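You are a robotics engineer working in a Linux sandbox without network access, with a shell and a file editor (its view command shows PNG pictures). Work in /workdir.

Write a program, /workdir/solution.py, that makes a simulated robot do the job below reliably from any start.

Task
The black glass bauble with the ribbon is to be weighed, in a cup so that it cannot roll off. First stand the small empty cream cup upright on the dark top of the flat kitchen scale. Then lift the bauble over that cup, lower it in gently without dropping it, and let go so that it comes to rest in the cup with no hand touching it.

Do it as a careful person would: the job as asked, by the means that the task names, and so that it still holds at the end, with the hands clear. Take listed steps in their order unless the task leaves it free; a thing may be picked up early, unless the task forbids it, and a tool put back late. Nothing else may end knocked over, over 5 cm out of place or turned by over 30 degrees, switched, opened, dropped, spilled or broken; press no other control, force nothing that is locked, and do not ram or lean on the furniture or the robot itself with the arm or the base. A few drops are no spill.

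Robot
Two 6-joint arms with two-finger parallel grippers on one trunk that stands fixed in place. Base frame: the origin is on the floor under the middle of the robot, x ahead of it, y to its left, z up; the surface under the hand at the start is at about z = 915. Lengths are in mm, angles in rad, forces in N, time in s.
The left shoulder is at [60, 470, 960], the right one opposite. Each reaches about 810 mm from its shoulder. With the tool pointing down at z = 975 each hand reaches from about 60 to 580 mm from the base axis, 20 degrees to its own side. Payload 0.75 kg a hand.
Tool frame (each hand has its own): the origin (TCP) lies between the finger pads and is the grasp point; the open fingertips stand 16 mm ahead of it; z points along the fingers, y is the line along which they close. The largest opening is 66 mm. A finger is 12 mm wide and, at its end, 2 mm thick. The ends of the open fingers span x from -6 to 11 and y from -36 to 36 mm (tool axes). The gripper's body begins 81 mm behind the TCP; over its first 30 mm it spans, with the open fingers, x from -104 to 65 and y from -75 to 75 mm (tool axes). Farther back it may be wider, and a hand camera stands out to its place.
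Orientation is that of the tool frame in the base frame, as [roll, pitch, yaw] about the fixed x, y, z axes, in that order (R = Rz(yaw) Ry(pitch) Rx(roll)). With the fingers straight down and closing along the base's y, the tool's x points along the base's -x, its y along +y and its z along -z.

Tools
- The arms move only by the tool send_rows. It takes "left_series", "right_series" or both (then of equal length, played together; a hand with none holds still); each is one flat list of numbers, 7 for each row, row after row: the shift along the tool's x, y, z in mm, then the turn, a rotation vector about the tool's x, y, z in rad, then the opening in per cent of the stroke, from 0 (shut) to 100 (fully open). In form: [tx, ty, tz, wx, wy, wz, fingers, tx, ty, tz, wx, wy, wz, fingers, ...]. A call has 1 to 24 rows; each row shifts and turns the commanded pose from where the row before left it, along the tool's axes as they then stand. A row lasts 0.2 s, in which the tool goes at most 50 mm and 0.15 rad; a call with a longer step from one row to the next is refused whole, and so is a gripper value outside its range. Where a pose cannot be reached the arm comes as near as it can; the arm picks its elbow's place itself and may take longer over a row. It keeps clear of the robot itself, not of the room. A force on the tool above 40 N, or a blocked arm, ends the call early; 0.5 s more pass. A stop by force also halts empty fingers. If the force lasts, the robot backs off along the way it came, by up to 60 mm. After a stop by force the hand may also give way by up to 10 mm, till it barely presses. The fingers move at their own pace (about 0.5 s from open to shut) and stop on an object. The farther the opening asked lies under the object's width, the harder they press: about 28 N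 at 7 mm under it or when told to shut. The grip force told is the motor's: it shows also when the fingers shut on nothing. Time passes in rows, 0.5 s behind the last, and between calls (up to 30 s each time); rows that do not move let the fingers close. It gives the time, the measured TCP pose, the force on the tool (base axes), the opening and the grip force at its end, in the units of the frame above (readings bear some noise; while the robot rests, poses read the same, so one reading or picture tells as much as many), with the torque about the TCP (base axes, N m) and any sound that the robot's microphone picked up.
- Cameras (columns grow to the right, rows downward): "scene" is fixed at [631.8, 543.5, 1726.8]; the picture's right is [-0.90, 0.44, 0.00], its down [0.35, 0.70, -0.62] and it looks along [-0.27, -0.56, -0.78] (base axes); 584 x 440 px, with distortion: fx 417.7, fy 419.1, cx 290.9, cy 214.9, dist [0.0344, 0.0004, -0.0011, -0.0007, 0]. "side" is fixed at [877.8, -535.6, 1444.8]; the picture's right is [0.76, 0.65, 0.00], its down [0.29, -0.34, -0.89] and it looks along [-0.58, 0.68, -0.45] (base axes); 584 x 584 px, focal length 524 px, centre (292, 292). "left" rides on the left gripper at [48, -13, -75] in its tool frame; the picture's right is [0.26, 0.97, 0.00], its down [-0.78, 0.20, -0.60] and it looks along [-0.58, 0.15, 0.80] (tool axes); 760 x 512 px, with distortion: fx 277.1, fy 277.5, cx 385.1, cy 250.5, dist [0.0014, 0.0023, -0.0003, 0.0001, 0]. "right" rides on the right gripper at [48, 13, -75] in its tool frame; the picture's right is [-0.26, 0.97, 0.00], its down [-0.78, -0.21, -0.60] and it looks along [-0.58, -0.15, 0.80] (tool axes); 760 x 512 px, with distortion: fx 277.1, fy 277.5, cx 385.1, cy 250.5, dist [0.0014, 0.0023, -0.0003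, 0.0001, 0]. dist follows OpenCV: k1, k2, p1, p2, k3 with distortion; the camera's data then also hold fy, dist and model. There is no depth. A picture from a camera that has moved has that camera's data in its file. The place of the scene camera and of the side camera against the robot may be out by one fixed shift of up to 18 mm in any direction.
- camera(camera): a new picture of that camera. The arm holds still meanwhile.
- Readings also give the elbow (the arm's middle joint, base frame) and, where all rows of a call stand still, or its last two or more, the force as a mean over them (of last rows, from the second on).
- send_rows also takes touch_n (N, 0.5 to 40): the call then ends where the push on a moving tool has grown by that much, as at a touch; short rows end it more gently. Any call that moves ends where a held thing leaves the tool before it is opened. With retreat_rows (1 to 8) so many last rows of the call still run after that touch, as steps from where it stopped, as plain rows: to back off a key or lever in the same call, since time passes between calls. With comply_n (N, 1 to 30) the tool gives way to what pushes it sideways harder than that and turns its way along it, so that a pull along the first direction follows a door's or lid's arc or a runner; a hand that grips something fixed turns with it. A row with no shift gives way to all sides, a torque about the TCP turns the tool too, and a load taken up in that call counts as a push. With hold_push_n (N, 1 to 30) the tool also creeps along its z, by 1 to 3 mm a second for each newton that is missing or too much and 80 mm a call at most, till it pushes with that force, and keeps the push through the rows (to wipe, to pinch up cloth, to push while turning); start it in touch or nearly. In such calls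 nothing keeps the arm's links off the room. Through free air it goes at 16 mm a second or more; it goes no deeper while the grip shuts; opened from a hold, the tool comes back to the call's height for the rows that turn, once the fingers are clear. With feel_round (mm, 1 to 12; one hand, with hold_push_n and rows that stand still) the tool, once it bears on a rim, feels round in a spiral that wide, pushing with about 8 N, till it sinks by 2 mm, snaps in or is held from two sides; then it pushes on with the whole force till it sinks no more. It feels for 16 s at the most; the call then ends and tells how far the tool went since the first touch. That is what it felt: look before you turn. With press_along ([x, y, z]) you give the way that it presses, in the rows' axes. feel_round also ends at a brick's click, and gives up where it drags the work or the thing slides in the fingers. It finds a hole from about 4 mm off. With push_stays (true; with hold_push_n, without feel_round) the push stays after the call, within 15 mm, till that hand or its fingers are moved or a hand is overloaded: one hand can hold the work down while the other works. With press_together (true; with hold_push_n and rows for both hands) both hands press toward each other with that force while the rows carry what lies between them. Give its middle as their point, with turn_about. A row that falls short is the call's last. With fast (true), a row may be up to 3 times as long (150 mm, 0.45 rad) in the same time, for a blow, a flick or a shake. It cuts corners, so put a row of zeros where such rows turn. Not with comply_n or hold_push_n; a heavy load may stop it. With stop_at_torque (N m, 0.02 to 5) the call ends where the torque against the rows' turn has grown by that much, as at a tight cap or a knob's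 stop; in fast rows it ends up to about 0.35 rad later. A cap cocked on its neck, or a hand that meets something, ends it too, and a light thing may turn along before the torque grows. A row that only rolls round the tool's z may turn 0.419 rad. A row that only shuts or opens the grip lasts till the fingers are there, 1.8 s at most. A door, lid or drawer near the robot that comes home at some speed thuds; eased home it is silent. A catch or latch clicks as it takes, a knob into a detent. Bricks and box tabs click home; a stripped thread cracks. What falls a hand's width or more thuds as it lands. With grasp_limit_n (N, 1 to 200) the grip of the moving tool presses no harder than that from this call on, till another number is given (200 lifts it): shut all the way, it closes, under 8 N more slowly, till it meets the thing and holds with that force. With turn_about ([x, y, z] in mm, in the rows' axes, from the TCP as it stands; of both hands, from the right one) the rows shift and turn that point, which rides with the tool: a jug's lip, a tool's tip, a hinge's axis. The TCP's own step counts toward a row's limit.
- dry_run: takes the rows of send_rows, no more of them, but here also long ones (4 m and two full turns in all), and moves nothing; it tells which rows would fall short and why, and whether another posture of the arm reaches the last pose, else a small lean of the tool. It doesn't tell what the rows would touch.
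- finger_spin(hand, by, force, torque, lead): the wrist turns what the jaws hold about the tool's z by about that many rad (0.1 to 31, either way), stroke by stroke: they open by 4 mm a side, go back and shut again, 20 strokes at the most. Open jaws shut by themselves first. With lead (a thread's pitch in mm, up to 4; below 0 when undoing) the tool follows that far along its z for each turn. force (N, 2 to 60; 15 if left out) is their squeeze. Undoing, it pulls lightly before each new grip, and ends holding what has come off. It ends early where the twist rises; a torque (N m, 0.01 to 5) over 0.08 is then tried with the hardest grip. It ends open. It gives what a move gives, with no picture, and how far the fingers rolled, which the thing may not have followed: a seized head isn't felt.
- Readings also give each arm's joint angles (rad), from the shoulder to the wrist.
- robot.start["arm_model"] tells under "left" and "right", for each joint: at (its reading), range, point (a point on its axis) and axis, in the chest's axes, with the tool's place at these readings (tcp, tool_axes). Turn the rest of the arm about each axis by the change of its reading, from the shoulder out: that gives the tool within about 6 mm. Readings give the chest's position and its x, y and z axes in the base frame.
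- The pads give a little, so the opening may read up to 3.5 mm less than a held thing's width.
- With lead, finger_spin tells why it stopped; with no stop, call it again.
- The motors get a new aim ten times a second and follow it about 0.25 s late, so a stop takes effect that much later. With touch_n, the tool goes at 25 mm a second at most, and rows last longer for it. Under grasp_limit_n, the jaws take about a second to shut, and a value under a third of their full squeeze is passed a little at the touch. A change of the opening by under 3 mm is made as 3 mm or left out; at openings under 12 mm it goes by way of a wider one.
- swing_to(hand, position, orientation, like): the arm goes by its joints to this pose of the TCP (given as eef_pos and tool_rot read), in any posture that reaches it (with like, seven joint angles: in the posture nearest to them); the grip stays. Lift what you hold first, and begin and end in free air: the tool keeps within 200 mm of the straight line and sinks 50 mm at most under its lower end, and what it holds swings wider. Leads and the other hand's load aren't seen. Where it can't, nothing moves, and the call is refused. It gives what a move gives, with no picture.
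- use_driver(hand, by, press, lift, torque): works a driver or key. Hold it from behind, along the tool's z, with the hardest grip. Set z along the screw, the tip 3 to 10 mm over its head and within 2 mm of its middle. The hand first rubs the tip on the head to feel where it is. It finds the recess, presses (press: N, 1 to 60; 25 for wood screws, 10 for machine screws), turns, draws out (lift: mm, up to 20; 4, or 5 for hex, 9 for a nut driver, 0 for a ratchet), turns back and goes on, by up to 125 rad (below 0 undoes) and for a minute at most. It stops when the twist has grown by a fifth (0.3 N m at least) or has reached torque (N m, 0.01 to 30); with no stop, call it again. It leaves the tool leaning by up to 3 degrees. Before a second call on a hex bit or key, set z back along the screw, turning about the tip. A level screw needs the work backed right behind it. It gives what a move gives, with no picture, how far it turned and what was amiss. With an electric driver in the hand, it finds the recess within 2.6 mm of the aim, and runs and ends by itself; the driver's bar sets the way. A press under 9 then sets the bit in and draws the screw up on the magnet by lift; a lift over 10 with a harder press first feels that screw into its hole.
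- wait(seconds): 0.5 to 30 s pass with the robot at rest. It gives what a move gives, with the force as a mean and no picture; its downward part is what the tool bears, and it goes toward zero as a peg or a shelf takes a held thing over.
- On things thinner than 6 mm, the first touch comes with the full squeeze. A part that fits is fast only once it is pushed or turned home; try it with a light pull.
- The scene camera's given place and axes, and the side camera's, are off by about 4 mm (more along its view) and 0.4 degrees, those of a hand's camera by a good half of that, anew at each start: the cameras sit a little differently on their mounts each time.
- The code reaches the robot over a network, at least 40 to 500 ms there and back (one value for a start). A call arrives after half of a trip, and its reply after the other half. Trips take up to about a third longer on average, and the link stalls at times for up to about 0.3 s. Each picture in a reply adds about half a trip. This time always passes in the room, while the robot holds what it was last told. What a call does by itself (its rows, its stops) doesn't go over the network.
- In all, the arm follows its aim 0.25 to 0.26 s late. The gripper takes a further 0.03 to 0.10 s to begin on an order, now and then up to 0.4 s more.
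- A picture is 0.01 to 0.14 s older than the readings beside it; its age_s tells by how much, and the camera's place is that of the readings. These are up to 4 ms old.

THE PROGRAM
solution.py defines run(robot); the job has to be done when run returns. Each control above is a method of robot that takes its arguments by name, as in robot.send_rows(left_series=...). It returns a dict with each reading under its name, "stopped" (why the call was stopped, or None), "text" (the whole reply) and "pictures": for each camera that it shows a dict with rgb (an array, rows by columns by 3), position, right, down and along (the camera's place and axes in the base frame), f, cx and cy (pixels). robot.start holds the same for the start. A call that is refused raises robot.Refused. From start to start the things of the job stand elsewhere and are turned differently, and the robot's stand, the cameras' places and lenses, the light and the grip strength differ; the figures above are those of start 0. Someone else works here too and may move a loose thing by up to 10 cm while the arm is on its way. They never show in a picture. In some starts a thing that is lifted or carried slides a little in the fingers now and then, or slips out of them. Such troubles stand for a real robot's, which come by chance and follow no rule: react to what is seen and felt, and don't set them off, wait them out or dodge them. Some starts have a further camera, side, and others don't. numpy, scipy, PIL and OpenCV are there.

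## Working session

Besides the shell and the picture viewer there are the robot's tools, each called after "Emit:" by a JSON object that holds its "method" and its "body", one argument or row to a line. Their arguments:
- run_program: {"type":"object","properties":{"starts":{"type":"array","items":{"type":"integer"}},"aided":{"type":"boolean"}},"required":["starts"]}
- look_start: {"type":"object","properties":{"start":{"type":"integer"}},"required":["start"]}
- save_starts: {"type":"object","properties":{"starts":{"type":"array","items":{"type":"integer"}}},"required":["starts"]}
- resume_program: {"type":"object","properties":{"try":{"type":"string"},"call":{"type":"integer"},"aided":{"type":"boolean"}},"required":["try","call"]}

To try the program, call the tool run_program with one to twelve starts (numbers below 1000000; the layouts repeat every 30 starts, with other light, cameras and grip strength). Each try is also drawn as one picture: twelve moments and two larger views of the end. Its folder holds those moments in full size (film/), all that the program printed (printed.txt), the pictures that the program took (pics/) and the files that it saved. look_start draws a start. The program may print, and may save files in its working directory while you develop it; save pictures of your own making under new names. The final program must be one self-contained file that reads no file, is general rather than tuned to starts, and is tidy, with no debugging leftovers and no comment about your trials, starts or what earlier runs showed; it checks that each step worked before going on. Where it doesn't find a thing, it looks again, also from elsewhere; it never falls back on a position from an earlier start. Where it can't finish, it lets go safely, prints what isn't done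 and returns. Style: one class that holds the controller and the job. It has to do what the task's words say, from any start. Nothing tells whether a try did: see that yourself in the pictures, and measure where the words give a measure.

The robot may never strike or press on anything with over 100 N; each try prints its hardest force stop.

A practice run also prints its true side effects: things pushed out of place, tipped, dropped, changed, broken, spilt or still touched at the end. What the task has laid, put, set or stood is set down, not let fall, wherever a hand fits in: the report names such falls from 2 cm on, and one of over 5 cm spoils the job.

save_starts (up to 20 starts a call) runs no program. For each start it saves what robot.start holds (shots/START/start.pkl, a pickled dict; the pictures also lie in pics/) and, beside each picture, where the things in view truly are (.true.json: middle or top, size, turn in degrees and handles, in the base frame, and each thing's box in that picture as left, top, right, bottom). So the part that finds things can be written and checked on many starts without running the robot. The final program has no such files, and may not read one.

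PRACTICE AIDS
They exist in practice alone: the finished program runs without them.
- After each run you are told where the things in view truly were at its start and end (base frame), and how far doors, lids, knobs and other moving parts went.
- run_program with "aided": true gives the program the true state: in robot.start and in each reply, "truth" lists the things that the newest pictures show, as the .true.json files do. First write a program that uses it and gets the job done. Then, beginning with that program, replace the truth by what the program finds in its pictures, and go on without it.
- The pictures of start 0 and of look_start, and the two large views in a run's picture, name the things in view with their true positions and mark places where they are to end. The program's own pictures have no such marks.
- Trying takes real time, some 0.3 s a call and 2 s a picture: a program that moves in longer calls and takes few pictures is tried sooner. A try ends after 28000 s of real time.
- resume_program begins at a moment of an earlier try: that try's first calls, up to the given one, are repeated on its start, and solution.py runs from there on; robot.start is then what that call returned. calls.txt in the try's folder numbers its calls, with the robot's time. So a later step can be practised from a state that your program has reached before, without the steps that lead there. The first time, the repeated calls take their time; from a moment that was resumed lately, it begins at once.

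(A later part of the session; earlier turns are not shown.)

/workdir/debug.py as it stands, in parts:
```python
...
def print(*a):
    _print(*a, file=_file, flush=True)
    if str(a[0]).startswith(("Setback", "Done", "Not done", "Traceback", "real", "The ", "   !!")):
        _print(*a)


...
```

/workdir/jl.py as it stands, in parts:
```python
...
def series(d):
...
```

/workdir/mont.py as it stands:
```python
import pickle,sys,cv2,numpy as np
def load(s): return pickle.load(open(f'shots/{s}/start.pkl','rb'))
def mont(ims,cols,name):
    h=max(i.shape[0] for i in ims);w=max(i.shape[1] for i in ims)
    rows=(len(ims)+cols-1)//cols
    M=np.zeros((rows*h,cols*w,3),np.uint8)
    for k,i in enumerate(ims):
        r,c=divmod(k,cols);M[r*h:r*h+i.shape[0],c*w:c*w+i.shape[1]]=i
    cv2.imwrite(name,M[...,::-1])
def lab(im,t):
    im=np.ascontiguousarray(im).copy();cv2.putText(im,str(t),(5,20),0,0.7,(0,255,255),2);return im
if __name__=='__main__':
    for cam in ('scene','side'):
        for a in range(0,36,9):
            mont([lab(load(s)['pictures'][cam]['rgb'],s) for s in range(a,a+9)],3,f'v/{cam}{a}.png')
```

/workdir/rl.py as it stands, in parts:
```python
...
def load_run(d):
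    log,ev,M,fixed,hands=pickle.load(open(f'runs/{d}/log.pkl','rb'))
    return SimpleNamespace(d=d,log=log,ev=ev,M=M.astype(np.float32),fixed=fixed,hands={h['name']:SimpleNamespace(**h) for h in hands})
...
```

```bash
cd /workdir && ls runs | tail -30 && cat runs/014_start52/trace.txt | cut -c1-230 | sed -n 1,140p
```

```text
009_start39
009_start40
010_start32
011_start32
012_start0
012_start30
013_start32
013_start41
013_start42
013_start43
013_start44
013_start45
013_start46
013_start47
013_start48
013_start49
013_start50
013_start51
014_start52
014_start53
014_start54
014_start55
014_start56
014_start57
014_start58
014_start59
014_start60
014_start61
014_start63
014_start64
  0 calibrate [(array([-3.34,  1.35, -0.93]), array([-0.73,  3.84,  0.98])), (array([ 4.06, -1.53, -1.97]), array([ 1.72,  0.82, -3.55]))] ['scene', 'left', 'right']
  0 search scale r inf True [548.04 -88.04 915.    -0.     1.     0.  ]
  0 search cup r inf True [ 532.73 -283.46  915.      0.      0.      1.  ]
  0 search bauble r inf True [427.53 212.3  915.     0.     0.     1.  ]
  0 plan cup right hold [ 38.27 -36.7   49.51  -0.57  -0.    -0.82] tilt 35 spot None
  5 look r  tcp [ 443.6 -275.5 1085.3] lag [ 1 34  2  4  4] shift [ 2.4  0.7 -5.7] tw [ 1.7  1.1 -2.9] t/r [33.  5.] F [12.  7.  6.] w 44.0 0.0
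  5 watch cup True [ 532.51 -283.07  915.61] q 0.55->0.61 by [-0.2  0.4  0.6] true [ 534. -284.  915.    0.]
  7 look r  tcp [ 487.2 -259.  1026. ] lag [ 4 -3  7  3  1] shift [ 1.1  1.8 -4.5] tw [ 1.2  1.2 -3.2] t/r [36.  5.] F [-0.  0.  7.] w 44.0 0.1
  7 watch cup True [ 531.78 -283.2   916.67] q 0.56->0.66 by [-0.7 -0.1  1.7] true [ 534. -284.  915.    0.]
 12 look r  tcp [ 524.7 -245.9  978.8] lag [ 2 39  8  1 -1] shift [ 4.3  4.2 -6.3] tw [ 1.1  1.2 -3.6] t/r [36.  4.] F [12.  5. -1.] w 44.0 0.1
 12 watch cup True [ 535.08 -281.45  915.54] q 0.16->0.63 by [3.3 1.7 0.5] true [ 534. -284.  915.    0.]
 14 look r UNPLACED tcp [ 524.6 -246.6  980.2] lag [ 1 36  8  3 -2] shift [ 4.3  4.2 -6.3] tw [ 1.1  1.2 -3.6] t/r [37.  4.] F [6. 2. 0.] w 5.5 32.6
 14 watch_held hold [ 37.48 -35.48  52.01  -0.58  -0.01  -0.82] foot [ 538.8 -279.6  916.3] axis [ 0. -0.  1.] q 0.07->0.54 by [ 3.8  2.6 -0.6] true [ 537. -282.  915.    1.]
 17 look r  tcp [ 519.7 -248.7 1008.6] lag [ 1 46  7  3  4] shift [ 1.4  2.6 -6. ] tw [ 1.   1.2 -3.4] t/r [40.  5.] F [10.  5. -5.] w 5.5 33.0
 17 watch_held hold [ 37.48 -35.48  52.01  -0.58  -0.01  -0.82] foot [ 536.7 -279.9  944.5] axis [-0.05 -0.03  1.  ] q 0.42->0.50 by [ 0.2  0.4 -0.8] true [ 537. -281.  940.    4.]
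 19 find_again scale True [548.04 -88.04 915.    -0.     1.     0.  ] [('scene', 1.1)]
 20 look r  tcp [ 445.4 -139.6 1029. ] lag [-1 21 14  6  5] shift [ 1.5  1.3 -6. ] tw [ 1.2  1.3 -3.2] t/r [37.  4.] F [ 0. -1. -4.] w 5.5 33.1
 20 watch_held hold [ 37.48 -35.48  52.01  -0.58  -0.01  -0.82] foot [ 467.7 -167.8  965.1] axis [-0. -0.  1.] q 0.44->0.53 by [ 0.   0.6 -1. ] true [ 470. -169.  962.    2.]
 28 find_again scale True [548.04 -88.04 915.    -0.     1.     0.  ] [('scene', 0.84)]
 29 look r  tcp [ 521.9  -78.3 1023.5] lag [ 1 51  4  5  1] shift [ 1.1  1.8 -6.3] tw [ 1.4  1.2 -3. ] t/r [39.  4.] F [20. 16.  3.] w 5.5 32.8
 29 watch_held hold [ 37.48 -35.48  52.01  -0.58  -0.01  -0.82] foot [ 545.8 -105.3  959.7] axis [-0.03 -0.02  1.  ] q 0.53->0.62 by [ 0.3  0.6 -1.2] true [ 547. -107.  955.    4.]
 34 lower 25.6 late -0.6 cup [ 547. -107.  955.    4.] bauble [430. 212. 915.   0.] z 1003.6 lag 8
 43 look r  tcp [ 456.3 -138.1 1122.3] lag [ 0 32 13 -3  0] shift [ 2.6  0.6 -6.2] tw [ 1.7  1.1 -2.6] t/r [37.  4.] F [8. 8. 1.] w 66.0 0.2
    mouth 0.05 q 0.29->0.82 by [-2.3  1.3  1.8]
 43 find_again cup True [ 546.33 -104.64  933.      0.      0.      1.  ] [('scene', 0.21), ('right', 0.71)]
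 43 find_again bauble True [427.53 212.3  915.     0.     0.     1.  ] [('scene', 1.14), ('right', 1.23)]
 43 plan bauble left hold [57.99  0.   29.59 -0.91 -0.   -0.41] tilt 66 spot [455. 125. 915.]
 49 look l  tcp [ 310.5  284.5 1047.7] lag [-6 -5  1  9 -4] shift [-5.3 -2.2  2.8] tw [ 0.1 -1.  -0. ] t/r [66.  1.] F [-1.  0.  7.] w 66.0 0.1
 49 watch bauble True [430.46 210.85 914.69] q 0.73->0.87 by [ 2.9 -1.5 -0.3] true [430. 212. 915.   0.]
 51 look l  tcp [382.7 240.5 998.1] lag [-5  1 12  2 -1] shift [-6.9 -4.9  2.4] tw [ 0.3 -1.  -0. ] t/r [65.  1.] F [-10.   4.   2.] w 66.0 0.1
 51 watch bauble True [430.47 211.19 915.74] q 0.63->0.77 by [0.  0.3 0.7] true [430. 212. 915.   0.]
 54 look l  tcp [428.9 211.6 981.9] lag [-4  1 16  0  2] shift [-7.5 -5.7  2.4] tw [ 0.4 -1.  -0.1] t/r [65.  0.] F [-10.   5.   2.] w 66.0 0.0
 54 watch bauble True [428.5  212.11 915.33] q 0.66->0.74 by [-2.   0.9  0.3] true [430. 212. 915.   0.]
 56 look l  tcp [430.3 212.  982.8] lag [-1  2 11  3 -5] shift [-7.3 -5.7  2.4] tw [ 0.3 -1.  -0.1] t/r [65. -0.] F [-5.  4.  2.] w 15.2 12.7
 56 watch_held hold [61.15  0.26 26.32 -0.92 -0.   -0.4 ] foot [429.9 212.  916.2] axis [0.   0.01 1.  ] q 0.44->0.53 by [-1.4 -0.3 -0.1] true [432. 215. 914.   3.]
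 59 look l  tcp [ 428.7  214.2 1013.1] lag [-1 26 10  9  1] shift [-7.  -5.4  2.7] tw [ 0.4 -1.  -0. ] t/r [69.  0.] F [ 7. -3. -6.] w 15.2 12.7
 59 watch_held hold [61.15  0.26 26.32 -0.92 -0.   -0.4 ] foot [432.  212.2 946.7] axis [-0.06  0.04  1.  ] q 0.39->0.53 by [-1.  -0.7 -2.6] true [429. 217. 944.   4.]
 61 look l  tcp [ 383.6  188.5 1015.2] lag [ 1 -1  0  7 -1] shift [-6.5 -5.   1.8] tw [ 0.2 -1.  -0. ] t/r [66.  0.] F [ 0. -1.  7.] w 15.2 12.4
 61 watch_held hold [61.15  0.26 26.32 -0.92 -0.   -0.4 ] foot [384.3 188.2 948.6] axis [-0.02  0.01  1.  ] q 0.47->0.49 by [-0.  -0.3 -0.5] true [385. 191. 947.   3.]
 64 look l  tcp [ 454.7  125.6 1003.9] lag [ 3  2 15 11 -1] shift [-7.  -5.4  2. ] tw [ 0.3 -1.  -0. ] t/r [67.  0.] F [-7.  9.  3.] w 15.2 12.7
 64 watch_held hold [61.15  0.26 26.32 -0.92 -0.   -0.4 ] foot [456.4 124.3 937.4] axis [-0.03  0.03  1.  ] q 0.50->0.55 by [-0.5  0.1 -0.7] true [455. 128. 935.   3.]
 72 lower 22.7 late -0.4 cup [ 549. -106.  933.    0.] bauble [455. 128. 935.   3.] z 979.9 lag 2
 81 look l  tcp [ 356.9  213.  1042.5] lag [ 2 23 15  0  0] shift [-3.9 -3.3  0.8] tw [-0.8 -1.  -0.3] t/r [37. -0.] F [-1. -0. -0.] w 65.5 0.0
 81 search cup r 140 False [ 546.33 -104.64  933.      0.      0.      1.  ]
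 81 find_again cup False [ 546.33 -104.64  933.      0.      0.      1.  ] [('scene', 0.31), ('left', -1.08)]
 81 find_again scale True [548.04 -88.04 915.    -0.     1.     0.  ] [('scene', 1.06), ('left', -0.42)]
 81 search cup r 140 False [ 546.33 -104.64  933.      0.      0.      1.  ]
 81 find_again cup False [ 546.33 -104.64  933.      0.      0.      1.  ] [('scene', 0.31), ('left', -1.08)]
 81 search cup r inf False [ 546.33 -104.64  933.      0.      0.      1.  ]
 85 look l  tcp [ 293.4  402.4 1176.5] lag [ 8 -1 11 -2  4] shift [-2.8  0.   0.5] tw [-1.3 -1.1 -1.4] t/r [18.  0.] F [ -6.   3. -11.] w 65.5 0.1
 85 search cup r inf False [ 546.33 -104.64  933.      0.      0.      1.  ]
 87 look l  tcp [ 292.9  253.1 1175.7] lag [ 6 -7 19  7 -2] shift [-2.4 -2.4 -0.5] tw [-1.3 -1.  -1.3] t/r [17. -0.] F [-7.  6. -9.] w 65.5 0.0
 87 search cup r inf True [ 545.42 -104.52  933.      0.      0.      1.  ]
 87 find_again bauble True [455. 125. 915.   0.   0.   1.] [('scene', 1.18), ('left', 1.16)]
 87 plan bauble right hold [57.99  0.   29.59 -0.91 -0.   -0.41] tilt 66 spot None
 91 look r  tcp [ 370.1   17.6 1045.9] lag [1 2 0 6 1] shift [-2.9  5.5 -8.1] tw [-0.5  1.3 -3.5] t/r [68.  3.] F [0. 2. 6.] w 66.0 0.1
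 91 watch bauble True [451.42 126.3  914.37] q 0.16->0.92 by [-3.6  1.3 -0.6] true [451. 123. 915.   0.]
 95 look r  tcp [ 417.9   82.3 1001.4] lag [ 4 23 12  4  3] shift [-4.   6.4 -8. ] tw [-0.7  1.3 -3.5] t/r [67.  4.] F [-3. -5.  0.] w 66.0 0.0
 95 watch bauble True [450.88 125.22 914.75] q 0.90->0.93 by [-0.5 -1.1 -0.3] true [451. 123. 915.   0.]
103 look r  tcp [449.8 121.4 977. ] lag [-1 51  9  5 -2] shift [-2.6  5.9 -8.7] tw [-0.7  1.2 -3.5] t/r [67.  3.] F [ 5.  8. -4.] w 66.0 0.1
103 watch bauble True [450.73 124.11 914.89] q 0.91->0.95 by [-0.2 -1.1 -0.1] true [451. 123. 915.   0.]
106 look r  tcp [448.7 122.  983.2] lag [ 0 54 -3  4  1] shift [-3.1  6.1 -8.5] tw [-0.6  1.3 -3.5] t/r [67.  3.] F [14. 21. -2.] w 66.0 0.0
106 watch bauble True [450.31 124.15 915.01] q 0.93->0.94 by [-0.4  0.   0. ] true [451. 123. 915.   0.]
108 look r  tcp [446.8 121.9 983.4] lag [ 2 49  3  6 -2] shift [-3.   5.9 -8.1] tw [-0.6  1.3 -3.5] t/r [67.  3.] F [10. 14.  0.] w 17.0 15.9
108 watch_held hold [61.19 -0.26 30.26 -0.91  0.   -0.41] foot [448.4 123.7 915.2] axis [0.   0.01 1.  ] q 0.62->0.65 by [0.2 0.1 0.5] true [450. 123. 915.   0.]
110 look r  tcp [ 446.2  120.4 1011.7] lag [ 2 51  3  6 -3] shift [-3.2  6.3 -8.5] tw [-0.5  1.4 -3.4] t/r [69.  3.] F [13. 20. -1.] w 17.0 16.5
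110 watch_held hold [61.19 -0.26 30.26 -0.91  0.   -0.41] foot [449.2 124.5 943.7] axis [-0.02 -0.03  1.  ] q 0.64->0.65 by [0.1 0.1 0.2] true [449. 120. 943.   2.]
113 search cup r 140 False [ 545.42 -104.52  933.      0.      0.      1.  ]
113 find_again cup False [ 545.42 -104.52  933.      0.      0.      1.  ] [('scene', 0.2)]
114 look r  tcp [ 479.4 -158.1 1097.1] lag [ 1 33 19 -6 -1] shift [ 1.5  3.9 -7.2] tw [ 0.6  1.2 -3.3] t/r [54.  3.] F [  1.   2. -10.] w 17.0 16.1
114 watch_held hold [61.19 -0.26 30.26 -0.91  0.   -0.41] foot [ 469.3 -166.9 1030.1] axis [0.18 0.15 0.97] q 0.51->0.65 by [0.4 0.5 0.3] true [ 486. -155. 1023.   13.]
Setback: the place for the bauble is not to be seen.
115 look r  tcp [ 479.2 -158.  1098.4] lag [ 1 33 19 -6 -1] shift [ 1.5  4.  -7.1] tw [ 0.6  1.3 -3.4] t/r [54.  3.] F [  1.   2. -10.] w 17.0 16.1
115 watch_held hold [61.19 -0.26 30.26 -0.91  0.   -0.41] foot [ 469.  -166.7 1031.5] axis [0.18 0.15 0.97] q 0.51->0.64 by [0.5 0.6 0.2] true [ 486. -155. 1025.   13.]
117 search cup r 140 False [ 545.42 -104.52  933.      0.      0.      1.  ]
117 find_again cup False [ 545.42 -104.52  933.      0.      0.      1.  ] [('scene', 0.25)]
118 look r  tcp [ 476.4 -157.3 1099.9] lag [-2 14  1 11 -2] shift [ 1.4  4.2 -7.1] tw [ 0.6  1.2 -3.3] t/r [54.  4.] F [4. 4. 4.] w 17.0 16.6
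118 watch_held hold [61.19 -0.26 30.26 -0.91  0.   -0.41] foot [ 465.9 -165.6 1032.9] axis [0.19 0.14 0.97] q 0.51->0.63 by [0.3 0.5 0.1] true [ 484. -154. 1026.   13.]
Setback: the place for the bauble is not to be seen.
119 look r  tcp [ 476.5 -157.3 1099.7] lag [-2 14  1 11 -2] shift [ 1.5  4.1 -7. ] tw [ 0.6  1.2 -3.3] t/r [54.  4.] F [4. 4. 4.] w 17.0 16.6
119 watch_held hold [61.19 -0.26 30.26 -0.91  0.   -0.41] foot [ 465.9 -165.6 1032.8] axis [0.19 0.14 0.97] q 0.51->0.63 by [0.4 0.5 0.1] true [ 484. -154. 1026.   13.]
122 look r  tcp [ 389.5   43.7 1014.6] lag [ 2  2  0 12 -2] shift [-2.8  5.7 -8. ] tw [-0.5  1.3 -3.5] t/r [67.  4.] F [2. 1. 7.] w 17.0 16.0
122 watch_held hold [61.19 -0.26 30.26 -0.91  0.   -0.41] foot [391.1  45.9 946.4] axis [-0.  0.  1.] q 0.59->0.64 by [0.2 0.5 0.5] true [393.  45. 946.   0.]
130 look r  tcp [ 447.8  120.4 1004.8] lag [ 1 51  2  7  4] shift [-2.9  6.3 -8.5] tw [-0.5  1.3 -3.4] t/r [69.  4.] F [14. 21. -2.] w 17.0 16.2
130 watch_held hold [61.19 -0.26 30.26 -0.91  0.   -0.41] foot [450.  124.  936.7] axis [-0.01 -0.02  1.  ] q 0.65->0.65 by [0.  0.2 0.2] true [451. 121. 936.   2.]
136 lower 20.3 late 1.8 cup [ 549. -106.  933.    0.] bauble [451. 121. 936.   2.] z 989.9 lag 3
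147 look r  tcp [ 377.6    0.3 1045. ] lag [-2 36 13  5 -4] shift [ 1.6  0.1 -6.5] tw [ 1.4  1.2 -3. ] t/r [37.  4.] F [ 1.  2. -8.] w 66.0 0.0
    mouth 0.07 q 0.15->0.60 by [0.7 1.2 1. ]
147 search cup r 140 True [ 546.33 -104.68  933.      0.      0.      1.  ]
147 find_again cup True [ 546.33 -104.68  933.      0.      0.      1.  ] [('scene', 0.46), ('right', 0.06)]
147 find_again bauble True [451.43 127.22 915.01   0.     0.     1.  ] [('scene', 1.13), ('right', 1.3)]
147 plan bauble right hold [57.99  0.   29.59 -0.91 -0.   -0.41] tilt 66 spot None
148 look r  tcp [ 377.7    0.5 1046.3] lag [-2 36 13  5 -4] shift [ 1.7  0.4 -6.8] tw [ 1.4  1.2 -3. ] t/r [37.  4.] F [ 1.  2. -8.] w 66.0 0.0
148 watch bauble True [450.86 125.82 913.78] q 0.70->0.84 by [-0.6 -1.4 -1.2] true [451. 122. 915.   0.]
151 look r  tcp [ 413.5   87.3 1004.3] lag [-2  4 -4 16 -2] shift [-3.7  6.4 -8. ] tw [-0.7  1.4 -3.5] t/r [68.  4.] F [2. 2. 7.] w 66.0 0.1
151 watch bauble True [451.99 125.64 915.31] q 0.83->0.94 by [ 1.1 -0.2  0.3] true [451. 122. 915.   0.]
155 look r  tcp [ 419.8   78.7 1001.2] lag [ 1 48 -2  8 -2] shift [-3.3  6.3 -8.3] tw [-0.7  1.4 -3.5] t/r [67.  4.] F [ 7. 10. -5.] w 66.0 0.1
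155 watch bauble True [450.76 124.78 914.77] q 0.90->0.93 by [-1.2 -0.9 -0.2] true [451. 122. 915.   0.]
163 look r  tcp [451.  122.2 981.1] lag [-1 50 -8 15  0] shift [-2.9  6.3 -8.6] tw [-0.6  1.3 -3.5] t/r [67.  3.] F [ 5.  9. -5.] w 66.0 0.0
163 watch bauble True [450.46 124.06 914.87] q 0.93->0.95 by [-0.3 -0.7 -0.1] true [451. 122. 915.   0.]
165 look r  tcp [451.1 121.9 982.5] lag [-1 47 -8 14  3] shift [-2.7  6.1 -8.7] tw [-0.7  1.3 -3.5] t/r [68.  3.] F [ 9. 13. -1.] w 17.0 15.8
165 watch_held hold [60.08  1.65 27.86 -0.91 -0.   -0.4 ] foot [450.5 123.9 916.3] axis [ 0. -0.  1.] q 0.60->0.65 by [ 0.3 -0.3 -0.6] true [454. 121. 914.   2.]
168 look r  tcp [ 449.7  120.6 1011.6] lag [-1 52 -7 18  4] shift [-3.2  6.4 -8.3] tw [-0.5  1.4 -3.4] t/r [70.  3.] F [12. 20. -4.] w 17.0 16.0
168 watch_held hold [60.08  1.65 27.86 -0.91 -0.   -0.4 ] foot [450.5 124.7 945.5] axis [-0.02 -0.03  1.  ] q 0.56->0.65 by [ 0.2 -0.4 -0.8] true [452. 118. 943.   3.]
171 search cup r 140 False [ 546.33 -104.68  933.      0.      0.      1.  ]
171 find_again cup False [ 546.33 -104.68  933.      0.      0.      1.  ] [('scene', 0.21)]
172 look r  tcp [ 482.9 -159.2 1095. ] lag [ 0 35 16 -5 -1] shift [ 1.3  4.  -7.1] tw [ 0.5  1.2 -3.4] t/r [54.  3.] F [ 1.  1. -9.] w 17.0 15.6
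172 watch_held hold [60.08  1.65 27.86 -0.91 -0.   -0.4 ] foot [ 470.6 -167.  1030.4] axis [0.19 0.15 0.97] q 0.51->0.65 by [ 0.  -0.5 -0.7] true [ 489. -158. 1023.   14.]
Setback: the place for the bauble is not to be seen.
173 look r  tcp [ 482.9 -159.1 1095.7] lag [ 0 35 16 -5 -1] shift [ 1.2  4.3 -7.4] tw [ 0.6  1.3 -3.4] t/r [54.  3.] F [ 1.  1. -9.] w 17.0 15.6
173 watch_held hold [60.08  1.65 27.86 -0.91 -0.   -0.4 ] foot [ 470.7 -166.9 1031.1] axis [0.19 0.15 0.97] q 0.50->0.64 by [ 0.1 -0.5 -0.8] true [ 489. -158. 1023.   14.]
175 search cup r 140 False [ 546.33 -104.68  933.      0.      0.      1.  ]
175 find_again cup False [ 546.33 -104.68  933.      0.      0.      1.  ] [('scene', 0.23)]
176 look r  tcp [ 480.5 -157.5 1097.8] lag [-2 21 -3 11 -3] shift [ 1.4  3.9 -7.1] tw [ 0.6  1.3 -3.4] t/r [54.  4.] F [5. 5. 5.] w 17.0 15.7
176 watch_held hold [60.08  1.65 27.86 -0.91 -0.   -0.4 ] foot [ 467.8 -164.8 1033.2] axis [0.19 0.14 0.97] q 0.52->0.64 by [ 0.4 -0.4 -1. ] true [ 487. -156. 1026.   14.]
Setback: the place for the bauble is not to be seen.
177 look r  tcp [ 480.4 -157.5 1097.7] lag [-2 21 -3 11 -3] shift [ 1.4  4.  -7.2] tw [ 0.6  1.3 -3.4] t/r [54.  4.] F [5. 5. 5.] w 17.0 15.7
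177 watch_held hold [60.08  1.65 27.86 -0.91 -0.   -0.4 ] foot [ 467.7 -164.8 1033.1] axis [0.19 0.14 0.97] q 0.52->0.64 by [ 0.4 -0.4 -1. ] true [ 487. -156. 1025.   14.]
180 look r  tcp [ 394.    44.7 1016.4] lag [-1  5 -8 17 -2] shift [-3.   5.8 -7.8] tw [-0.6  1.4 -3.5] t/r [68.  3.] F [1. 2. 7.] w 17.0 16.3
180 watch_held hold [60.08  1.65 27.86 -0.91 -0.   -0.4 ] foot [393.4  46.8 950.2] axis [ 0. -0.  1.] q 0.54->0.64 by [ 0.3 -0.4 -1. ] true [397.  43. 948.   2.]
188 look r  tcp [ 451.   122.2 1005.6] lag [-2 50 -4 17  2] shift [-3.   6.5 -8.6] tw [-0.5  1.3 -3.4] t/r [69.  4.] F [ 9. 12. -4.] w 17.0 16.1
188 watch_held hold [60.08  1.65 27.86 -0.91 -0.   -0.4 ] foot [451.4 125.9 939.5] axis [-0.01 -0.03  1.  ] q 0.53->0.66 by [ 0.4 -0.5 -1.1] true [454. 120. 937.   3.]
194 lower 23.2 late 0.2 cup [ 549. -106.  933.    0.] bauble [454. 120. 937.   3.] z 989.7 lag 4
207 look r  tcp [ 382.1    7.5 1021.9] lag [-2 42  2  8 -1] shift [ 1.7  0.1 -6.4] tw [ 1.4  1.3 -3. ] t/r [35.  3.] F [-1.  1. -8.] w 66.0 0.1
    mouth 0.01 q 0.28->0.48 by [-0.2  1.1  1.4]
207 search cup r 140 True [ 546.33 -104.68  933.      0.      0.      1.  ]
207 find_again cup True [ 546.33 -104.68  933.      0.      0.      1.  ] [('scene', 0.53), ('right', -0.64)]
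207 search bauble r 140 False [450.46 124.06 914.87   0.     0.     1.  ]
207 find_again bauble False [450.46 124.06 914.87   0.     0.     1.  ] [('scene', -1.44), ('right', -1.31)]
207 search bauble r inf False [450.46 124.06 914.87   0.     0.     1.  ]
211 look l  tcp [ 293.8  403.  1175.5] lag [ 9 -3 15 -7  1] shift [-2.8  0.1  0.4] tw [-1.3 -1.1 -1.4] t/r [18.  0.] F [ -6.   2. -10.] w 65.5 0.1
211 search bauble r inf False [450.46 124.06 914.87   0.     0.     1.  ]
213 look l  tcp [ 294.3  252.  1173.9] lag [ 5 -2 21  0 -4] shift [-2.5 -2.7 -0.5] tw [-1.3 -1.  -1.3] t/r [17. -0.] F [-8.  7. -9.] w 65.5 0.2
213 search bauble r inf False [450.46 124.06 914.87   0.     0.     1.  ]
215 look l  tcp [ 224.8  150.5 1175. ] lag [ 2  1 16  0 -5] shift [-2.9 -4.3 -0.8] tw [-1.3 -1.  -1.3] t/r [17. -0.] F [ -5.  10. -10.] w 65.5 0.0
215 search bauble r inf False [450.46 124.06 914.87   0.     0.     1.  ]
217 look l  tcp [ 290.9  550.2 1175. ] lag [-5  3  7 10  1] shift [-4.4  3.  -0.7] tw [-1.1 -1.2 -1.4] t/r [17.  0.] F [-5. -3. -6.] w 65.5 0.1
217 search bauble r inf False [450.46 124.06 914.87   0.     0.     1.  ]
220 look r  tcp [ 299.3 -404.1 1174.5] lag [-6  4  6 -3 -2] shift [ 2.8 -2.6 -3.5] tw [ 2.2  1.2 -1.5] t/r [18. -0.] F [ -6.  -2. -11.] w 66.0 0.0
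220 search bauble r inf False [450.46 124.06 914.87   0.     0.     1.  ]
```

```bash
cd /workdir && sed -n 388,402p part_job.py; cat rl.py; cat jl.py; ls runs/014_start52 runs/014_start52/pics | head -40
```

```text
        if thing is self.scale:
            return np.concatenate([np.c_[feet, np.tile([np.cos(a), np.sin(a), 0], (len(feet), 1))]
                                   for a in np.radians(np.arange(0, 180, 10))])
        return self.grounded(np.c_[feet, np.tile(UP, (len(feet), 1))])

    def fit(self, thing, view, place, spread=3.0, depth=0.0):
        """The best place for a thing near a guess, and how much it looks like it: 0 by chance, 1 as a rule."""
        turn = 0.015 * spread * np.abs(np.cross(place[3:], UP))
        place, score = climb(lambda places: thing.likeness(view, places), place,
                             np.r_[spread, spread, depth, turn * (turn == turn.max())])
        return np.r_[place[:3], unit(place[3:])], (score - thing.chance) / (thing.typical - thing.chance)

    def weigh_up(self, thing, guess):
        """The evidence of all views for a thing near this guess, and its place in the most telling one."""
        fits = [(*self.fit(thing, view, guess), zoom(view, guess[:3]))
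# load a logged run: views of every hand look, with overlays
import pickle,json,glob,cv2,numpy as np,sys,os
from core import *
from mont import mont,lab
np.set_printoptions(precision=2,suppress=True,linewidth=200)
def load_run(d):
    log,ev,M,fixed,hands=pickle.load(open(f'runs/{d}/log.pkl','rb'))
    return SimpleNamespace(d=d,log=log,ev=ev,M=M.astype(np.float32),fixed=fixed,hands={h['name']:SimpleNamespace(**h) for h in hands})
def picture(R,n,cam):
    p=dict(R.log[n][2]['pictures'][cam]);k=sum(cam in l[2]['pictures'] for l in R.log[:n]);p['rgb']=cv2.imread(sorted(glob.glob(f'runs/{R.d}/pics/*_{cam}.png'))[k])[...,::-1].copy();return p
def view_of(R,e):
    p=picture(R,e['n'],e['hand']);v=make_view(p);v.pos,v.axes,v.tcp,v.tool,v.rgb=e['pos'],e['axes'],e['tcp'],e['tool'],p['rgb']
    hide_fingers(v,v.tcp,v.tool,e['opening']);return v
def true(R,n,key):
    for t in R.log[n][2].get('truth',[]):
        if t['name']==key:return t
def draw(im,v,curve,col):
    for u in project(v,curve).reshape(-1,2):
        if np.abs(u).max()<3000:cv2.circle(im,tuple(np.round(u*4).astype(int)),5,col,-1,cv2.LINE_AA,2)
def overlay(v,name,place,im=None,col=(0,255,0)):
    im=v.rgb.copy() if im is None else im;f,a=place[None,:3],unit(place[None,3:])
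    if name=='cup':
        draw(im,v,cup_outline(v,f,a),col);fr,sd=facing(v,f,a);t=np.linspace(0,6.28,40)[:,None]
        draw(im,v,f+66*a+37.7*(np.cos(t)*fr[0]+np.sin(t)*sd[0]),col)
    elif name=='bauble':draw(im,v,bauble_outline(v,f,a),col)
    else:draw(im,v,on_scale(place[None],scale_outline()),col)
    return im
def held_place(e):return np.r_[e['tcp']+e['tool']@e['hold'][:3],e['tool']@e['hold'][3:]]
def sheet(R,evs,name='v/a.png',cols=3,k=0.75):
    ims=[]
    for e in evs:
        v=view_of(R,e);im=(255*(v.rgb/255.)**0.75).astype(np.uint8)
        held=None if e['hold'] is None else 'cup' if abs(e['hold'][1])>20 else 'bauble'
        for n,p in e['places'].items():
            if n==held:overlay(v,n,held_place(e),im,(255,0,0))
            elif p is not None and in_view(v,p):overlay(v,n,p,im)
        ims.append(lab(cv2.resize(im[::-1,::-1],None,fx=k,fy=k,interpolation=cv2.INTER_AREA),f"{e['n']}"))
    if name:mont(ims,cols,name)
    return ims
if __name__=='__main__':
    ims=[]
    for a in sys.argv[1:]:
        d,_,ns=a.partition(':');R=load_run(d);ns=[int(x) for x in ns.split(',')] if ns else None
        ims+=sheet(R,[e for e in R.ev if ns is None or e['n'] in ns],None,k=0.75)
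    if len(ims)>9:ims=[cv2.resize(i,None,fx=2/3,fy=2/3,interpolation=cv2.INTER_AREA) for i in ims]
    mont(ims,2 if len(ims)<=4 else 3 if len(ims)<=9 else 4,'v/a.png')
from rl import *
rd=lambda l,h:(np.array(l[h+'_eef_pos']),Rotation.from_euler('xyz',l[h+'_tool_rot']).as_matrix())
def ik(hand,pose):
    way,r=outward(hand,pose);w=r-200*np.sin(pose[3]);z=pose[2]+200*np.cos(pose[3])-960;s=min(np.hypot(w,z),605.9)
    up=np.arctan2(w,z)-np.arccos((s*s+306**2-300**2)/(2*s*306));bend=np.pi-np.arccos((306**2+300**2-s*s)/(2*306*300))
    return np.array([np.arctan2(way[1],way[0]),up,bend,np.pi-pose[3]-up-bend,pose[4]])
def series(d):
    R=load_run(d);aim={h:rd(R.log[0][2],h) for h in('left','right')};last=R.log[0][2];out=[]
    for n,(name,kw,r) in enumerate(R.log):
        if name!='send_rows':continue
        h='left' if 'left_series' in kw else 'right';p,A=aim[h];H=R.hands[h];c0=ik(H,pose_of(H,p,A));path=[]
        for row in np.reshape(kw[h+'_series'],(-1,7)):p=p+A@row[:3];A=A@Rotation.from_rotvec(row[3:6]).as_matrix();path.append(ik(H,pose_of(H,p,A)))
        aim[h]=p,A;q=ik(H,pose_of(H,*rd(r,h)));q0=ik(H,pose_of(H,*rd(last,h)))
        out.append(dict(n=n,h=h,c0=c0,c=path[-1],q=q,q0=q0,path=np.array(path),r=r,j=np.array(r[h+'_joint angles']),w=r[h+'_grip_width']));last=r
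        if r['stopped']:aim[h]=rd(r,h)
    return out
if __name__=='__main__':
    np.set_printoptions(precision=0,suppress=True,linewidth=200,formatter={'float':lambda x:'%5.0f'%x})
    for o in series(sys.argv[1]):
        if int(sys.argv[2])<=o['n']<=int(sys.argv[3]):
            print('%3d'%o['n'],o['h'][0],'cmd',1e3*(o['c']-o['c0']),'went',1e3*(o['q']-o['q0']),'lag',1e3*(o['q']-o['c']),'q',1e3*o['q'][1:4],1e3*(o['j'][[1,3,5]]+[.196,-.196,0]-o['q'][1:4]),'%.0f'%o['w'])
runs/014_start52:
calls.txt
film
film.png
log.pkl
pics
printed.txt
solution.py
trace.txt

runs/014_start52/pics:
000_left.json
000_left.png
000_right.json
000_right.png
000_scene.json
000_scene.png
000_side.json
000_side.png
007_right.json
007_right.png
010_right.json
010_right.png
016_right.json
016_right.png
018_right.json
018_right.png
022_right.json
022_right.png
025_scene.json
025_scene.png
026_right.json
026_right.png
035_scene.json
035_scene.png
036_right.json
036_right.png
052_scene.json
052_scene.png
053_right.json
```

```bash
cd /workdir && python jl.py 014_start52 186 207 | cut -c1-220; python jl.py 014_start56 262 280 | cut -c1-220
```

```text
186 r cmd [    0    -7    -0     0    -0] went [   -0    -1     0     1    -4] lag [   -1    72   -29    25    -1] q [  847   993    91] [    2    -2     2] 17
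187 r cmd [    0    -7    -0     0    -0] went [   -2    -1    -0     1     4] lag [   -3    78   -30    25     3] q [  846   993    92] [    3    -4     2] 17
189 r cmd [   -0    69     1    -1     0] went [    1    26     3    -6     3] lag [   -2    35   -28    21     6] q [  872   995    86] [    1    -2     1] 17
190 r cmd [   -0    10     0    -0     0] went [    0     7     1    -3    -1] lag [   -2    32   -27    18     5] q [  879   997    83] [    1    -4     3] 17
191 r cmd [   -0     7     0    -0     0] went [    0     1     0    -3     0] lag [   -2    25   -27    15     5] q [  880   997    80] [    2    -4     4] 17
192 r cmd [   -0     6     0    -0     0] went [    0     3    -5    -0    -3] lag [   -2    23   -32    15     2] q [  883   992    80] [    1    -1     2] 17
193 r cmd [   -0     6     0    -0     0] went [   -0     1    -0    -2    -1] lag [   -2    18   -32    13     1] q [  884   992    77] [    1    -3     3] 17
194 r cmd [    0   -13    -0     0    -0] went [    0     1    -3     3    -2] lag [   -1    32   -35    16    -0] q [  885   989    81] [    0    -2     1] 17
195 r cmd [    0     0     0     0     0] went [   -0     4     1     5    -0] lag [   -1    36   -34    21    -0] q [  888   990    86] [    1    -3     1] 27
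196 r cmd [    0   -17    -0     0    -0] went [   -2    -1     5    -3     5] lag [   -3    52   -28    18     5] q [  887   995    83] [    2    -4     3] 27
197 r cmd [    0    -9   -12     0    -0] went [   -0    -0    -4    -1    -2] lag [   -3    61   -21    17     2] q [  887   992    82] [    2    -5     4] 27
198 r cmd [    0    -8    -0     0    -0] went [   -0    -0    -1     4    -0] lag [   -4    69   -21    21     2] q [  887   991    87] [    2    -4     2] 27
199 r cmd [    0    -8    -0     0    -0] went [    0    -0    -1     1     3] lag [   -3    77   -22    22     5] q [  886   989    88] [    3    -2     1] 27
200 r cmd [    0    -8    -0     0    -0] went [    1     0    -2     1    -2] lag [   -2    84   -24    23     3] q [  886   988    89] [    1    -2     0] 27
201 r cmd [    0    -8    -0     0    -0] went [    0   -11     2    -7    -0] lag [   -2    82   -22    16     3] q [  876   990    82] [    1    -4     4] 27
202 r cmd [   -0    57     1    -1     0] went [    1    11    -1    -2    -2] lag [   -1    36   -24    15     1] q [  887   988    80] [    0    -2     4] 27
203 r cmd [    1  -306   321    98     0] went [   -2  -270   337    86     3] lag [   -3    72    -8     4     4] q [  616  1326   166] [    1    -2     3] 27
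204 r cmd [    0   -62  -197   681     1] went [    0   -63  -196   675    -5] lag [   -3    70    -7    -2    -2] q [  553  1129   842] [    1    -2     1] 27
205 r cmd [    0     0    -0     0     0] went [    0    -1   -11    13     2] lag [   -3    69   -17    11    -0] q [  552  1119   855] [    2    -1     0] 66
262 r cmd [    0   -41     0    -0    -0] went [   -1   -41     3     1     1] lag [   -0    69    -5    17     8] q [  944   855    48] [    1    -2     3] 17
264 r cmd [ -152  -280   218   420   -10] went [ -150  -279   206   430   -17] lag [    2    70   -17    27     2] q [  665  1061   478] [    0    -2     2] 17
265 r cmd [ -349  -425   399    26     4] went [ -350  -432   412    15    -2] lag [    1    63    -3    16    -4] q [  233  1473   493] [    1    -2     1] 17
269 r cmd [    4    16    -3    -9     4] went [    0   -17   -11    -2     2] lag [   -3    31   -12    23    -6] q [  217  1462   491] [    0    -2     3] 17
273 r cmd [  254    20   133  -437     6] went [  250     9   153  -452    16] lag [   -6    19     9     7     3] q [  226  1615    39] [    1    -1    -1] 17
274 r cmd [  248   336  -296   -39    -4] went [  250   335  -311   -26     2] lag [   -3    18    -6    20     9] q [  560  1304    13] [    1    -3     3] 17
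275 r cmd [   -1    65    80  -145    -0] went [    0     7     4   -11     0] lag [   -2   -40   -82   154     9] q [  567  1308     2] [    1    -1     1] 17
276 r cmd [    2    79    51  -144    -3] went [    6    58    80  -145    -5] lag [    2   -61   -53   153     8] q [  625  1388  -143] [   -0    -3     3] 17
278 r cmd [    7   303  -528   200    -0] went [    6   324  -518   175     1] lag [    1   -40   -42   127     8] q [  949   870    32] [    3    -5     3] 17
279 r cmd [    0    -1    -6    -1     0] went [    1     5   -15     5    -4] lag [    3   -34   -51   133     5] q [  954   855    37] [    1    -2     3] 17
280 r cmd [   -4   -18    17    -2     0] went [   -4    -1     1     2     1] lag [    3   -17   -66   137     5] q [  953   856    38] [   -0    -1     4] 17
```

```bash
cd /workdir && cat > t25.py <<'EOF'
from jl import *
R=load_run(sys.argv[1])
np.set_printoptions(precision=3,suppress=True,linewidth=200)
S={o['n']:o for o in series(sys.argv[1])}
for n in range(int(sys.argv[2]),int(sys.argv[3])+1):
    name,kw,r=R.log[n]
    if name=='send_rows':
        print(n,len(S[n]['path']),'rows; clock',r['clock'],{k:v for k,v in r.items() if 'reach' in k or k in('stopped','text')},r['right_joint angles'],r['right_eef_pos'])
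        if n>=int(sys.argv[4]):print(S[n]['path'])
    else: print(n,name,{k:v for k,v in kw.items()})
EOF
python t25.py 014_start56 272 278 274; grep -n "short" runs/*/trace.txt | cut -c1-220 | head -30
```

```text
272 camera {'camera': 'right'}
273 24 rows; clock 484.1 {'stopped': None} [0.763, 0.031, 0.0, 1.81, 0.19, 0.038, -0.243] [455.4, -90.4, 1117.4]
274 24 rows; clock 489.6 {'stopped': None} [1.014, 0.365, 0.0, 1.497, 0.183, 0.016, -0.236] [397.8, 74.1, 1071.9]
[[ 0.794  0.225  1.582  0.037 -0.056]
 [ 0.817  0.245  1.557  0.042 -0.056]
 [ 0.84   0.266  1.53   0.049 -0.057]
 [ 0.862  0.288  1.501  0.056 -0.057]
 [ 0.883  0.311  1.47   0.064 -0.057]
 [ 0.904  0.335  1.437  0.072 -0.058]
 [ 0.925  0.36   1.403  0.082 -0.058]
 [ 0.945  0.386  1.367  0.093 -0.058]
 [ 0.964  0.412  1.328  0.104 -0.058]
 [ 0.983  0.44   1.288  0.117 -0.059]
 [ 1.001  0.469  1.245  0.131 -0.059]
 [ 1.019  0.5    1.199  0.147 -0.059]
 [ 1.019  0.504  1.217  0.124 -0.059]
 [ 1.019  0.509  1.234  0.102 -0.059]
 [ 1.019  0.515  1.251  0.08  -0.059]
 [ 1.019  0.521  1.267  0.058 -0.059]
 [ 1.019  0.525  1.277  0.043 -0.059]
 [ 1.019  0.528  1.284  0.034 -0.059]
 [ 1.019  0.531  1.29   0.024 -0.059]
 [ 1.018  0.533  1.294  0.019 -0.059]
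 [ 1.018  0.534  1.297  0.014 -0.059]
 [ 1.018  0.537  1.301  0.007 -0.059]
 [ 1.018  0.539  1.306  0.    -0.059]
 [ 1.018  0.542  1.31  -0.007 -0.059]]
275 12 rows; clock 490.9 {'stopped': None, 'right hand out of reach, approached as far as the arm can': "row 3 (row 3: the arm can't take that pose from this posture; short by 3.0 mm and 0.0 rad)"} [1.016, 0.372, 0.0, 1.503, 0.18, 0.003, -0.23] [398.0, 75.0, 1067.7]
[[ 1.018  0.544  1.315 -0.014 -0.059]
 [ 1.018  0.547  1.32  -0.021 -0.059]
 [ 1.018  0.55   1.324 -0.028 -0.059]
 [ 1.018  0.553  1.328 -0.035 -0.059]
 [ 1.018  0.556  1.333 -0.044 -0.059]
 [ 1.018  0.56   1.338 -0.053 -0.059]
 [ 1.018  0.563  1.344 -0.062 -0.059]
 [ 1.018  0.567  1.349 -0.07  -0.059]
 [ 1.018  0.577  1.36  -0.091 -0.059]
 [ 1.018  0.586  1.371 -0.112 -0.059]
 [ 1.018  0.597  1.38  -0.132 -0.059]
 [ 1.018  0.607  1.39  -0.152 -0.059]]
276 17 rows; clock 495.1 {'stopped': None} [1.023, 0.429, 0.0, 1.581, 0.002, -0.14, -0.058] [394.5, 77.2, 1020.9]
[[ 1.019  0.598  1.387 -0.147 -0.061]
 [ 1.021  0.588  1.385 -0.142 -0.063]
 [ 1.021  0.592  1.388 -0.148 -0.063]
 [ 1.021  0.596  1.391 -0.155 -0.063]
 [ 1.021  0.599  1.393 -0.161 -0.063]
 [ 1.021  0.603  1.396 -0.168 -0.063]
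 [ 1.021  0.607  1.399 -0.175 -0.063]
 [ 1.021  0.61   1.402 -0.181 -0.063]
 [ 1.02   0.614  1.405 -0.188 -0.063]
 [ 1.02   0.619  1.408 -0.196 -0.063]
 [ 1.02   0.624  1.411 -0.204 -0.063]
 [ 1.02   0.629  1.414 -0.212 -0.063]
 [ 1.02   0.634  1.418 -0.22  -0.063]
 [ 1.02   0.647  1.424 -0.239 -0.063]
 [ 1.02   0.659  1.43  -0.259 -0.063]
 [ 1.02   0.673  1.435 -0.277 -0.063]
 [ 1.02   0.686  1.441 -0.296 -0.063]]
277 camera {'camera': 'right'}
278 14 rows; clock 499.8 {'stopped': None} [1.03, 0.756, 0.0, 1.061, -0.145, 0.035, 0.089] [437.6, 156.8, 1009.0]
[[ 1.021  0.724  1.374 -0.27  -0.063]
 [ 1.022  0.761  1.308 -0.244 -0.063]
 [ 1.023  0.799  1.242 -0.219 -0.063]
 [ 1.024  0.837  1.176 -0.194 -0.063]
 [ 1.024  0.862  1.132 -0.177 -0.063]
 [ 1.025  0.883  1.095 -0.163 -0.063]
 [ 1.025  0.898  1.069 -0.153 -0.063]
 [ 1.025  0.911  1.047 -0.145 -0.063]
 [ 1.026  0.924  1.024 -0.137 -0.063]
 [ 1.026  0.937  1.002 -0.128 -0.063]
 [ 1.026  0.95   0.979 -0.12  -0.063]
 [ 1.027  0.963  0.957 -0.112 -0.063]
 [ 1.027  0.976  0.935 -0.104 -0.063]
 [ 1.027  0.989  0.912 -0.095 -0.063]]
runs/014_start56/trace.txt:174:   !! short 275 ["row 3 (row 3: the arm can't take that pose from this posture; short by 3.0 mm and 0.0 rad)"]
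```

```bash
cd /workdir && sed -n 168,196p runs/014_start56/trace.txt | cut -c1-230; diff <(sed -n '/def send/,/def call/p' runs/014_start56/solution.py) <(sed -n '/def send/,/def call/p' part_job.py)
```

```text
270 find_again cup False [ 601.17 -162.71  933.      0.      0.      1.  ] [('scene', 0.44)]
271 look r  tcp [ 525.1 -209.5 1106.1] lag [ -5  13 -11  22  -5] shift [ 4.2  0.5 -7.5] tw [-0.4  2.5  3.3] t/r [56. -4.] F [-1.  1.  3.] w 17.3 16.3
271 watch_held hold [57.91 -0.13 27.31 -0.94  0.01 -0.34] foot [ 514.2 -216.2 1043.4] axis [0.24 0.15 0.96] q 0.64->0.65 by [ 0.1 -0.3 -0.1] true [ 536. -207. 1034.   16.]
Setback: the place for the bauble is not to be seen.
272 look r  tcp [ 525.2 -209.7 1105.9] lag [ -5  13 -11  22  -5] shift [ 4.3  0.4 -7.4] tw [-0.5  2.4  3.3] t/r [56. -4.] F [-1.  1.  3.] w 17.3 16.3
272 watch_held hold [57.91 -0.13 27.31 -0.94  0.01 -0.34] foot [ 514.3 -216.4 1043.2] axis [0.24 0.15 0.96] q 0.64->0.65 by [ 0.1 -0.3 -0.1] true [ 536. -207. 1034.   16.]
   !! short 275 ["row 3 (row 3: the arm can't take that pose from this posture; short by 3.0 mm and 0.0 rad)"]
277 look r  tcp [ 405.5   76.7 1011. ] lag [ 4  2 -2  8 -2] shift [10.9  0.2 -9.8] tw [0.7 2.6 3.2] t/r [73. -3.] F [3. 2. 6.] w 17.2 16.0
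277 watch_held hold [57.91 -0.13 27.31 -0.94  0.01 -0.34] foot [409.   81.7 947.2] axis [-0.01 -0.    1.  ] q 0.63->0.66 by [ 0.2 -0.3 -0.4] true [408.  77. 946.   1.]
283 look r  tcp [ 446.6  159.8 1001.4] lag [ 5 35 -3  8 -1] shift [ 6.6  4.  -8.9] tw [-0.7  2.4  3.3] t/r [74. -3.] F [ 1.  3. -4.] w 17.2 16.3
283 watch_held hold [57.91 -0.13 27.31 -0.94  0.01 -0.34] foot [450.  166.4 937.8] axis [-0.01 -0.02  1.  ] q 0.61->0.65 by [ 0.3 -0.2 -0.5] true [449. 159. 936.   2.]
287 look r  tcp [ 451.9  154.3 1002.2] lag [ 2 54 -8  9 -3] shift [ 5.5  3.  -8.7] tw [-0.7  2.4  3.3] t/r [74. -3.] F [17. 20. -4.] w 17.2 16.3
287 watch_held hold [57.91 -0.13 27.31 -0.94  0.01 -0.34] foot [455.6 160.7 938.6] axis [-0.02 -0.02  1.  ] q 0.64->0.66 by [ 0.2 -0.2 -0.2] true [455. 154. 937.   2.]
291 lower 23.8 late -0.9 cup [ 601. -165.  933.    0.] bauble [455. 154. 937.   2.] z 988.6 lag 6
303 look r  tcp [ 377.2   31.2 1014.9] lag [ 0 32 12 -2 -1] shift [ 4.9 -1.3 -7.1] tw [-0.5  2.5  3.2] t/r [36. -3.] F [ 2.  2. -5.] w 66.0 0.0
303 search cup r 140 True [ 601.17 -162.71  933.      0.      0.      1.  ]
303 find_again cup True [ 601.17 -162.71  933.      0.      0.      1.  ] [('scene', 0.47), ('right', -1.75)]
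303 search bauble r 140 False [454.45 162.9  914.98   0.     0.     1.  ]
303 find_again bauble False [454.45 162.9  914.98   0.     0.     1.  ] [('scene', -1.48), ('right', -2.0)]
303 search bauble r inf False [454.45 162.9  914.98   0.     0.     1.  ]
311 look l  tcp [ 298.6  404.9 1171.1] lag [ 8 17 -2 10  0] shift [-0.2  2.9 -3.9] tw [ 3.5  0.5 -4.7] t/r [17.  0.] F [ 9. -2. 12.] w 66.0 0.1
311 search bauble r inf False [454.45 162.9  914.98   0.     0.     1.  ]
313 look l  tcp [ 294.2  261.1 1173.2] lag [ 8 -1 18  8  1] shift [-1.5  5.7 -1.4] tw [ 3.1  0.7 -5. ] t/r [17.  0.] F [ -8.   8. -12.] w 66.0 0.1
313 search bauble r inf False [454.45 162.9  914.98   0.     0.     1.  ]
315 look l  tcp [ 228.2  164.4 1174.3] lag [ 5 -1 21 -3 -1] shift [-0.4  9.2 -0.2] tw [ 3.2  0.7 -5. ] t/r [17. -0.] F [ -5.  13. -12.] w 66.0 0.0
315 search bauble r inf False [454.45 162.9  914.98   0.     0.     1.  ]
317 look l  tcp [ 295.7  538.9 1159.9] lag [-8 -4 14 10  1] shift [  1.8  -7.7 -15.2] tw [ 3.1 -1.6 -4.2] t/r [17.  0.] F [ -7.  -3. -12.] w 66.0 0.0
317 search bauble r inf False [454.45 162.9  914.98   0.     0.     1.  ]
320 look r  tcp [ 295.3 -400.3 1173.5] lag [-5 -6 14 -6  3] shift [-0.1  2.9 -3.3] tw [-0.8  2.5  2.7] t/r [18.  0.] F [ -7.  -2. -12.] w 66.0 0.0
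```

```bash
cd /workdir && cat runs/014_start59/trace.txt | cut -c1-230 | head -40; cat runs/014_start59/printed.txt | tail -20 | cut -c1-600
```

```text
  0 calibrate [(array([-0.1 ,  1.51,  0.34]), array([ 1.98, -1.25, -1.74])), (array([ 0.61, -0.33, -7.15]), array([-1.2 , -1.58, -2.25]))] ['scene', 'left', 'right']
  0 search scale r inf True [600.9  143.91 915.     0.01   1.     0.  ]
  0 search cup r inf True [ 589.5  -112.98  915.      0.      0.      1.  ]
  0 search bauble r inf True [455.26 378.74 915.     0.     0.     1.  ]
  0 plan cup right hold [ 46.01 -36.7   43.01  -0.71  -0.    -0.71] tilt 45 spot [ 380. -100.  915.]
  8 look r  tcp [ 485.1 -141.  1088.7] lag [-2 17  1  6  3] shift [-1.   3.3  0.6] tw [ 0.  -2.3 -0.1] t/r [42.  0.] F [5. 4. 2.] w 43.9 0.0
  8 watch cup True [ 589.55 -110.9   915.05] q 0.10->0.70 by [0.  2.1 0.1] true [ 589. -109.  915.    0.]
 11 look r  tcp [ 534.5 -105.4 1018.6] lag [ 5  8 18  5  0] shift [-2.7  1.7  3.3] tw [-0.2 -2.1  0. ] t/r [42. -0.] F [-15. -11.  -3.] w 43.9 0.1
 11 watch cup False [ 589.55 -110.9   915.05] q 0.10->0.25 by [-0.9 -1.4 -1. ] true [ 641. -157.  915.    0.]
 19 look r  tcp [ 455.2 -167.7 1124. ] lag [-1 32 21 -7  2] shift [-0.2  1.8 -0.2] tw [ 0.  -2.4 -0. ] t/r [37. -0.] F [-4. -4. -4.] w 66.0 0.0
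Setback: the cup is not where it was.
 20 search cup r 140 True [ 641.63 -160.62  915.      0.      0.      1.  ]
 20 find_again cup True [ 641.63 -160.62  915.      0.      0.      1.  ] [('scene', 1.13)]
 20 find_again scale True [600.9  143.91 915.     0.01   1.     0.  ] [('scene', 1.35)]
 20 find_again cup True [ 641.63 -160.62  915.      0.      0.      1.  ] [('scene', 1.13)]
 20 find_again bauble True [455.26 378.74 915.     0.     0.     1.  ] [('scene', 1.39)]
Traceback (most recent call last):
  File "solution.py", line 1195, in run
    job.run()
    ~~~~~~~^^
  File "solution.py", line 1072, in run
    self.move(thing)
    ~~~~~~~~~^^^^^^^
  File "solution.py", line 1029, in move
    hand, hold, spot = self.plan(thing)
                       ~~~~~~~~~^^^^^^^
  File "solution.py", line 1136, in new
    out = old(self, *a, **kw)
  File "solution.py", line 933, in plan
    for spot, doubt in zip(*self.bare_spots()):
                            ~~~~~~~~~~~~~~~^^
  File "solution.py", line 918, in bare_spots
    agreement = np.max([local(scene, other) / np.sqrt(local(scene, scene) * local(other, other) + 1e-8)
  File "solution.py", line 1029, in move
    hand, hold, spot = self.plan(thing)
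                       ~~~~~~~~~^^^^^^^
  File "solution.py", line 1136, in new
    out = old(self, *a, **kw)
  File "solution.py", line 933, in plan
    for spot, doubt in zip(*self.bare_spots()):
                            ~~~~~~~~~~~~~~~^^
  File "solution.py", line 918, in bare_spots
    agreement = np.max([local(scene, other) / np.sqrt(local(scene, scene) * local(other, other) + 1e-8)
ValueError: zero-size array to reduction operation maximum which has no identity

real 161 clock 58.2 calls 20
```

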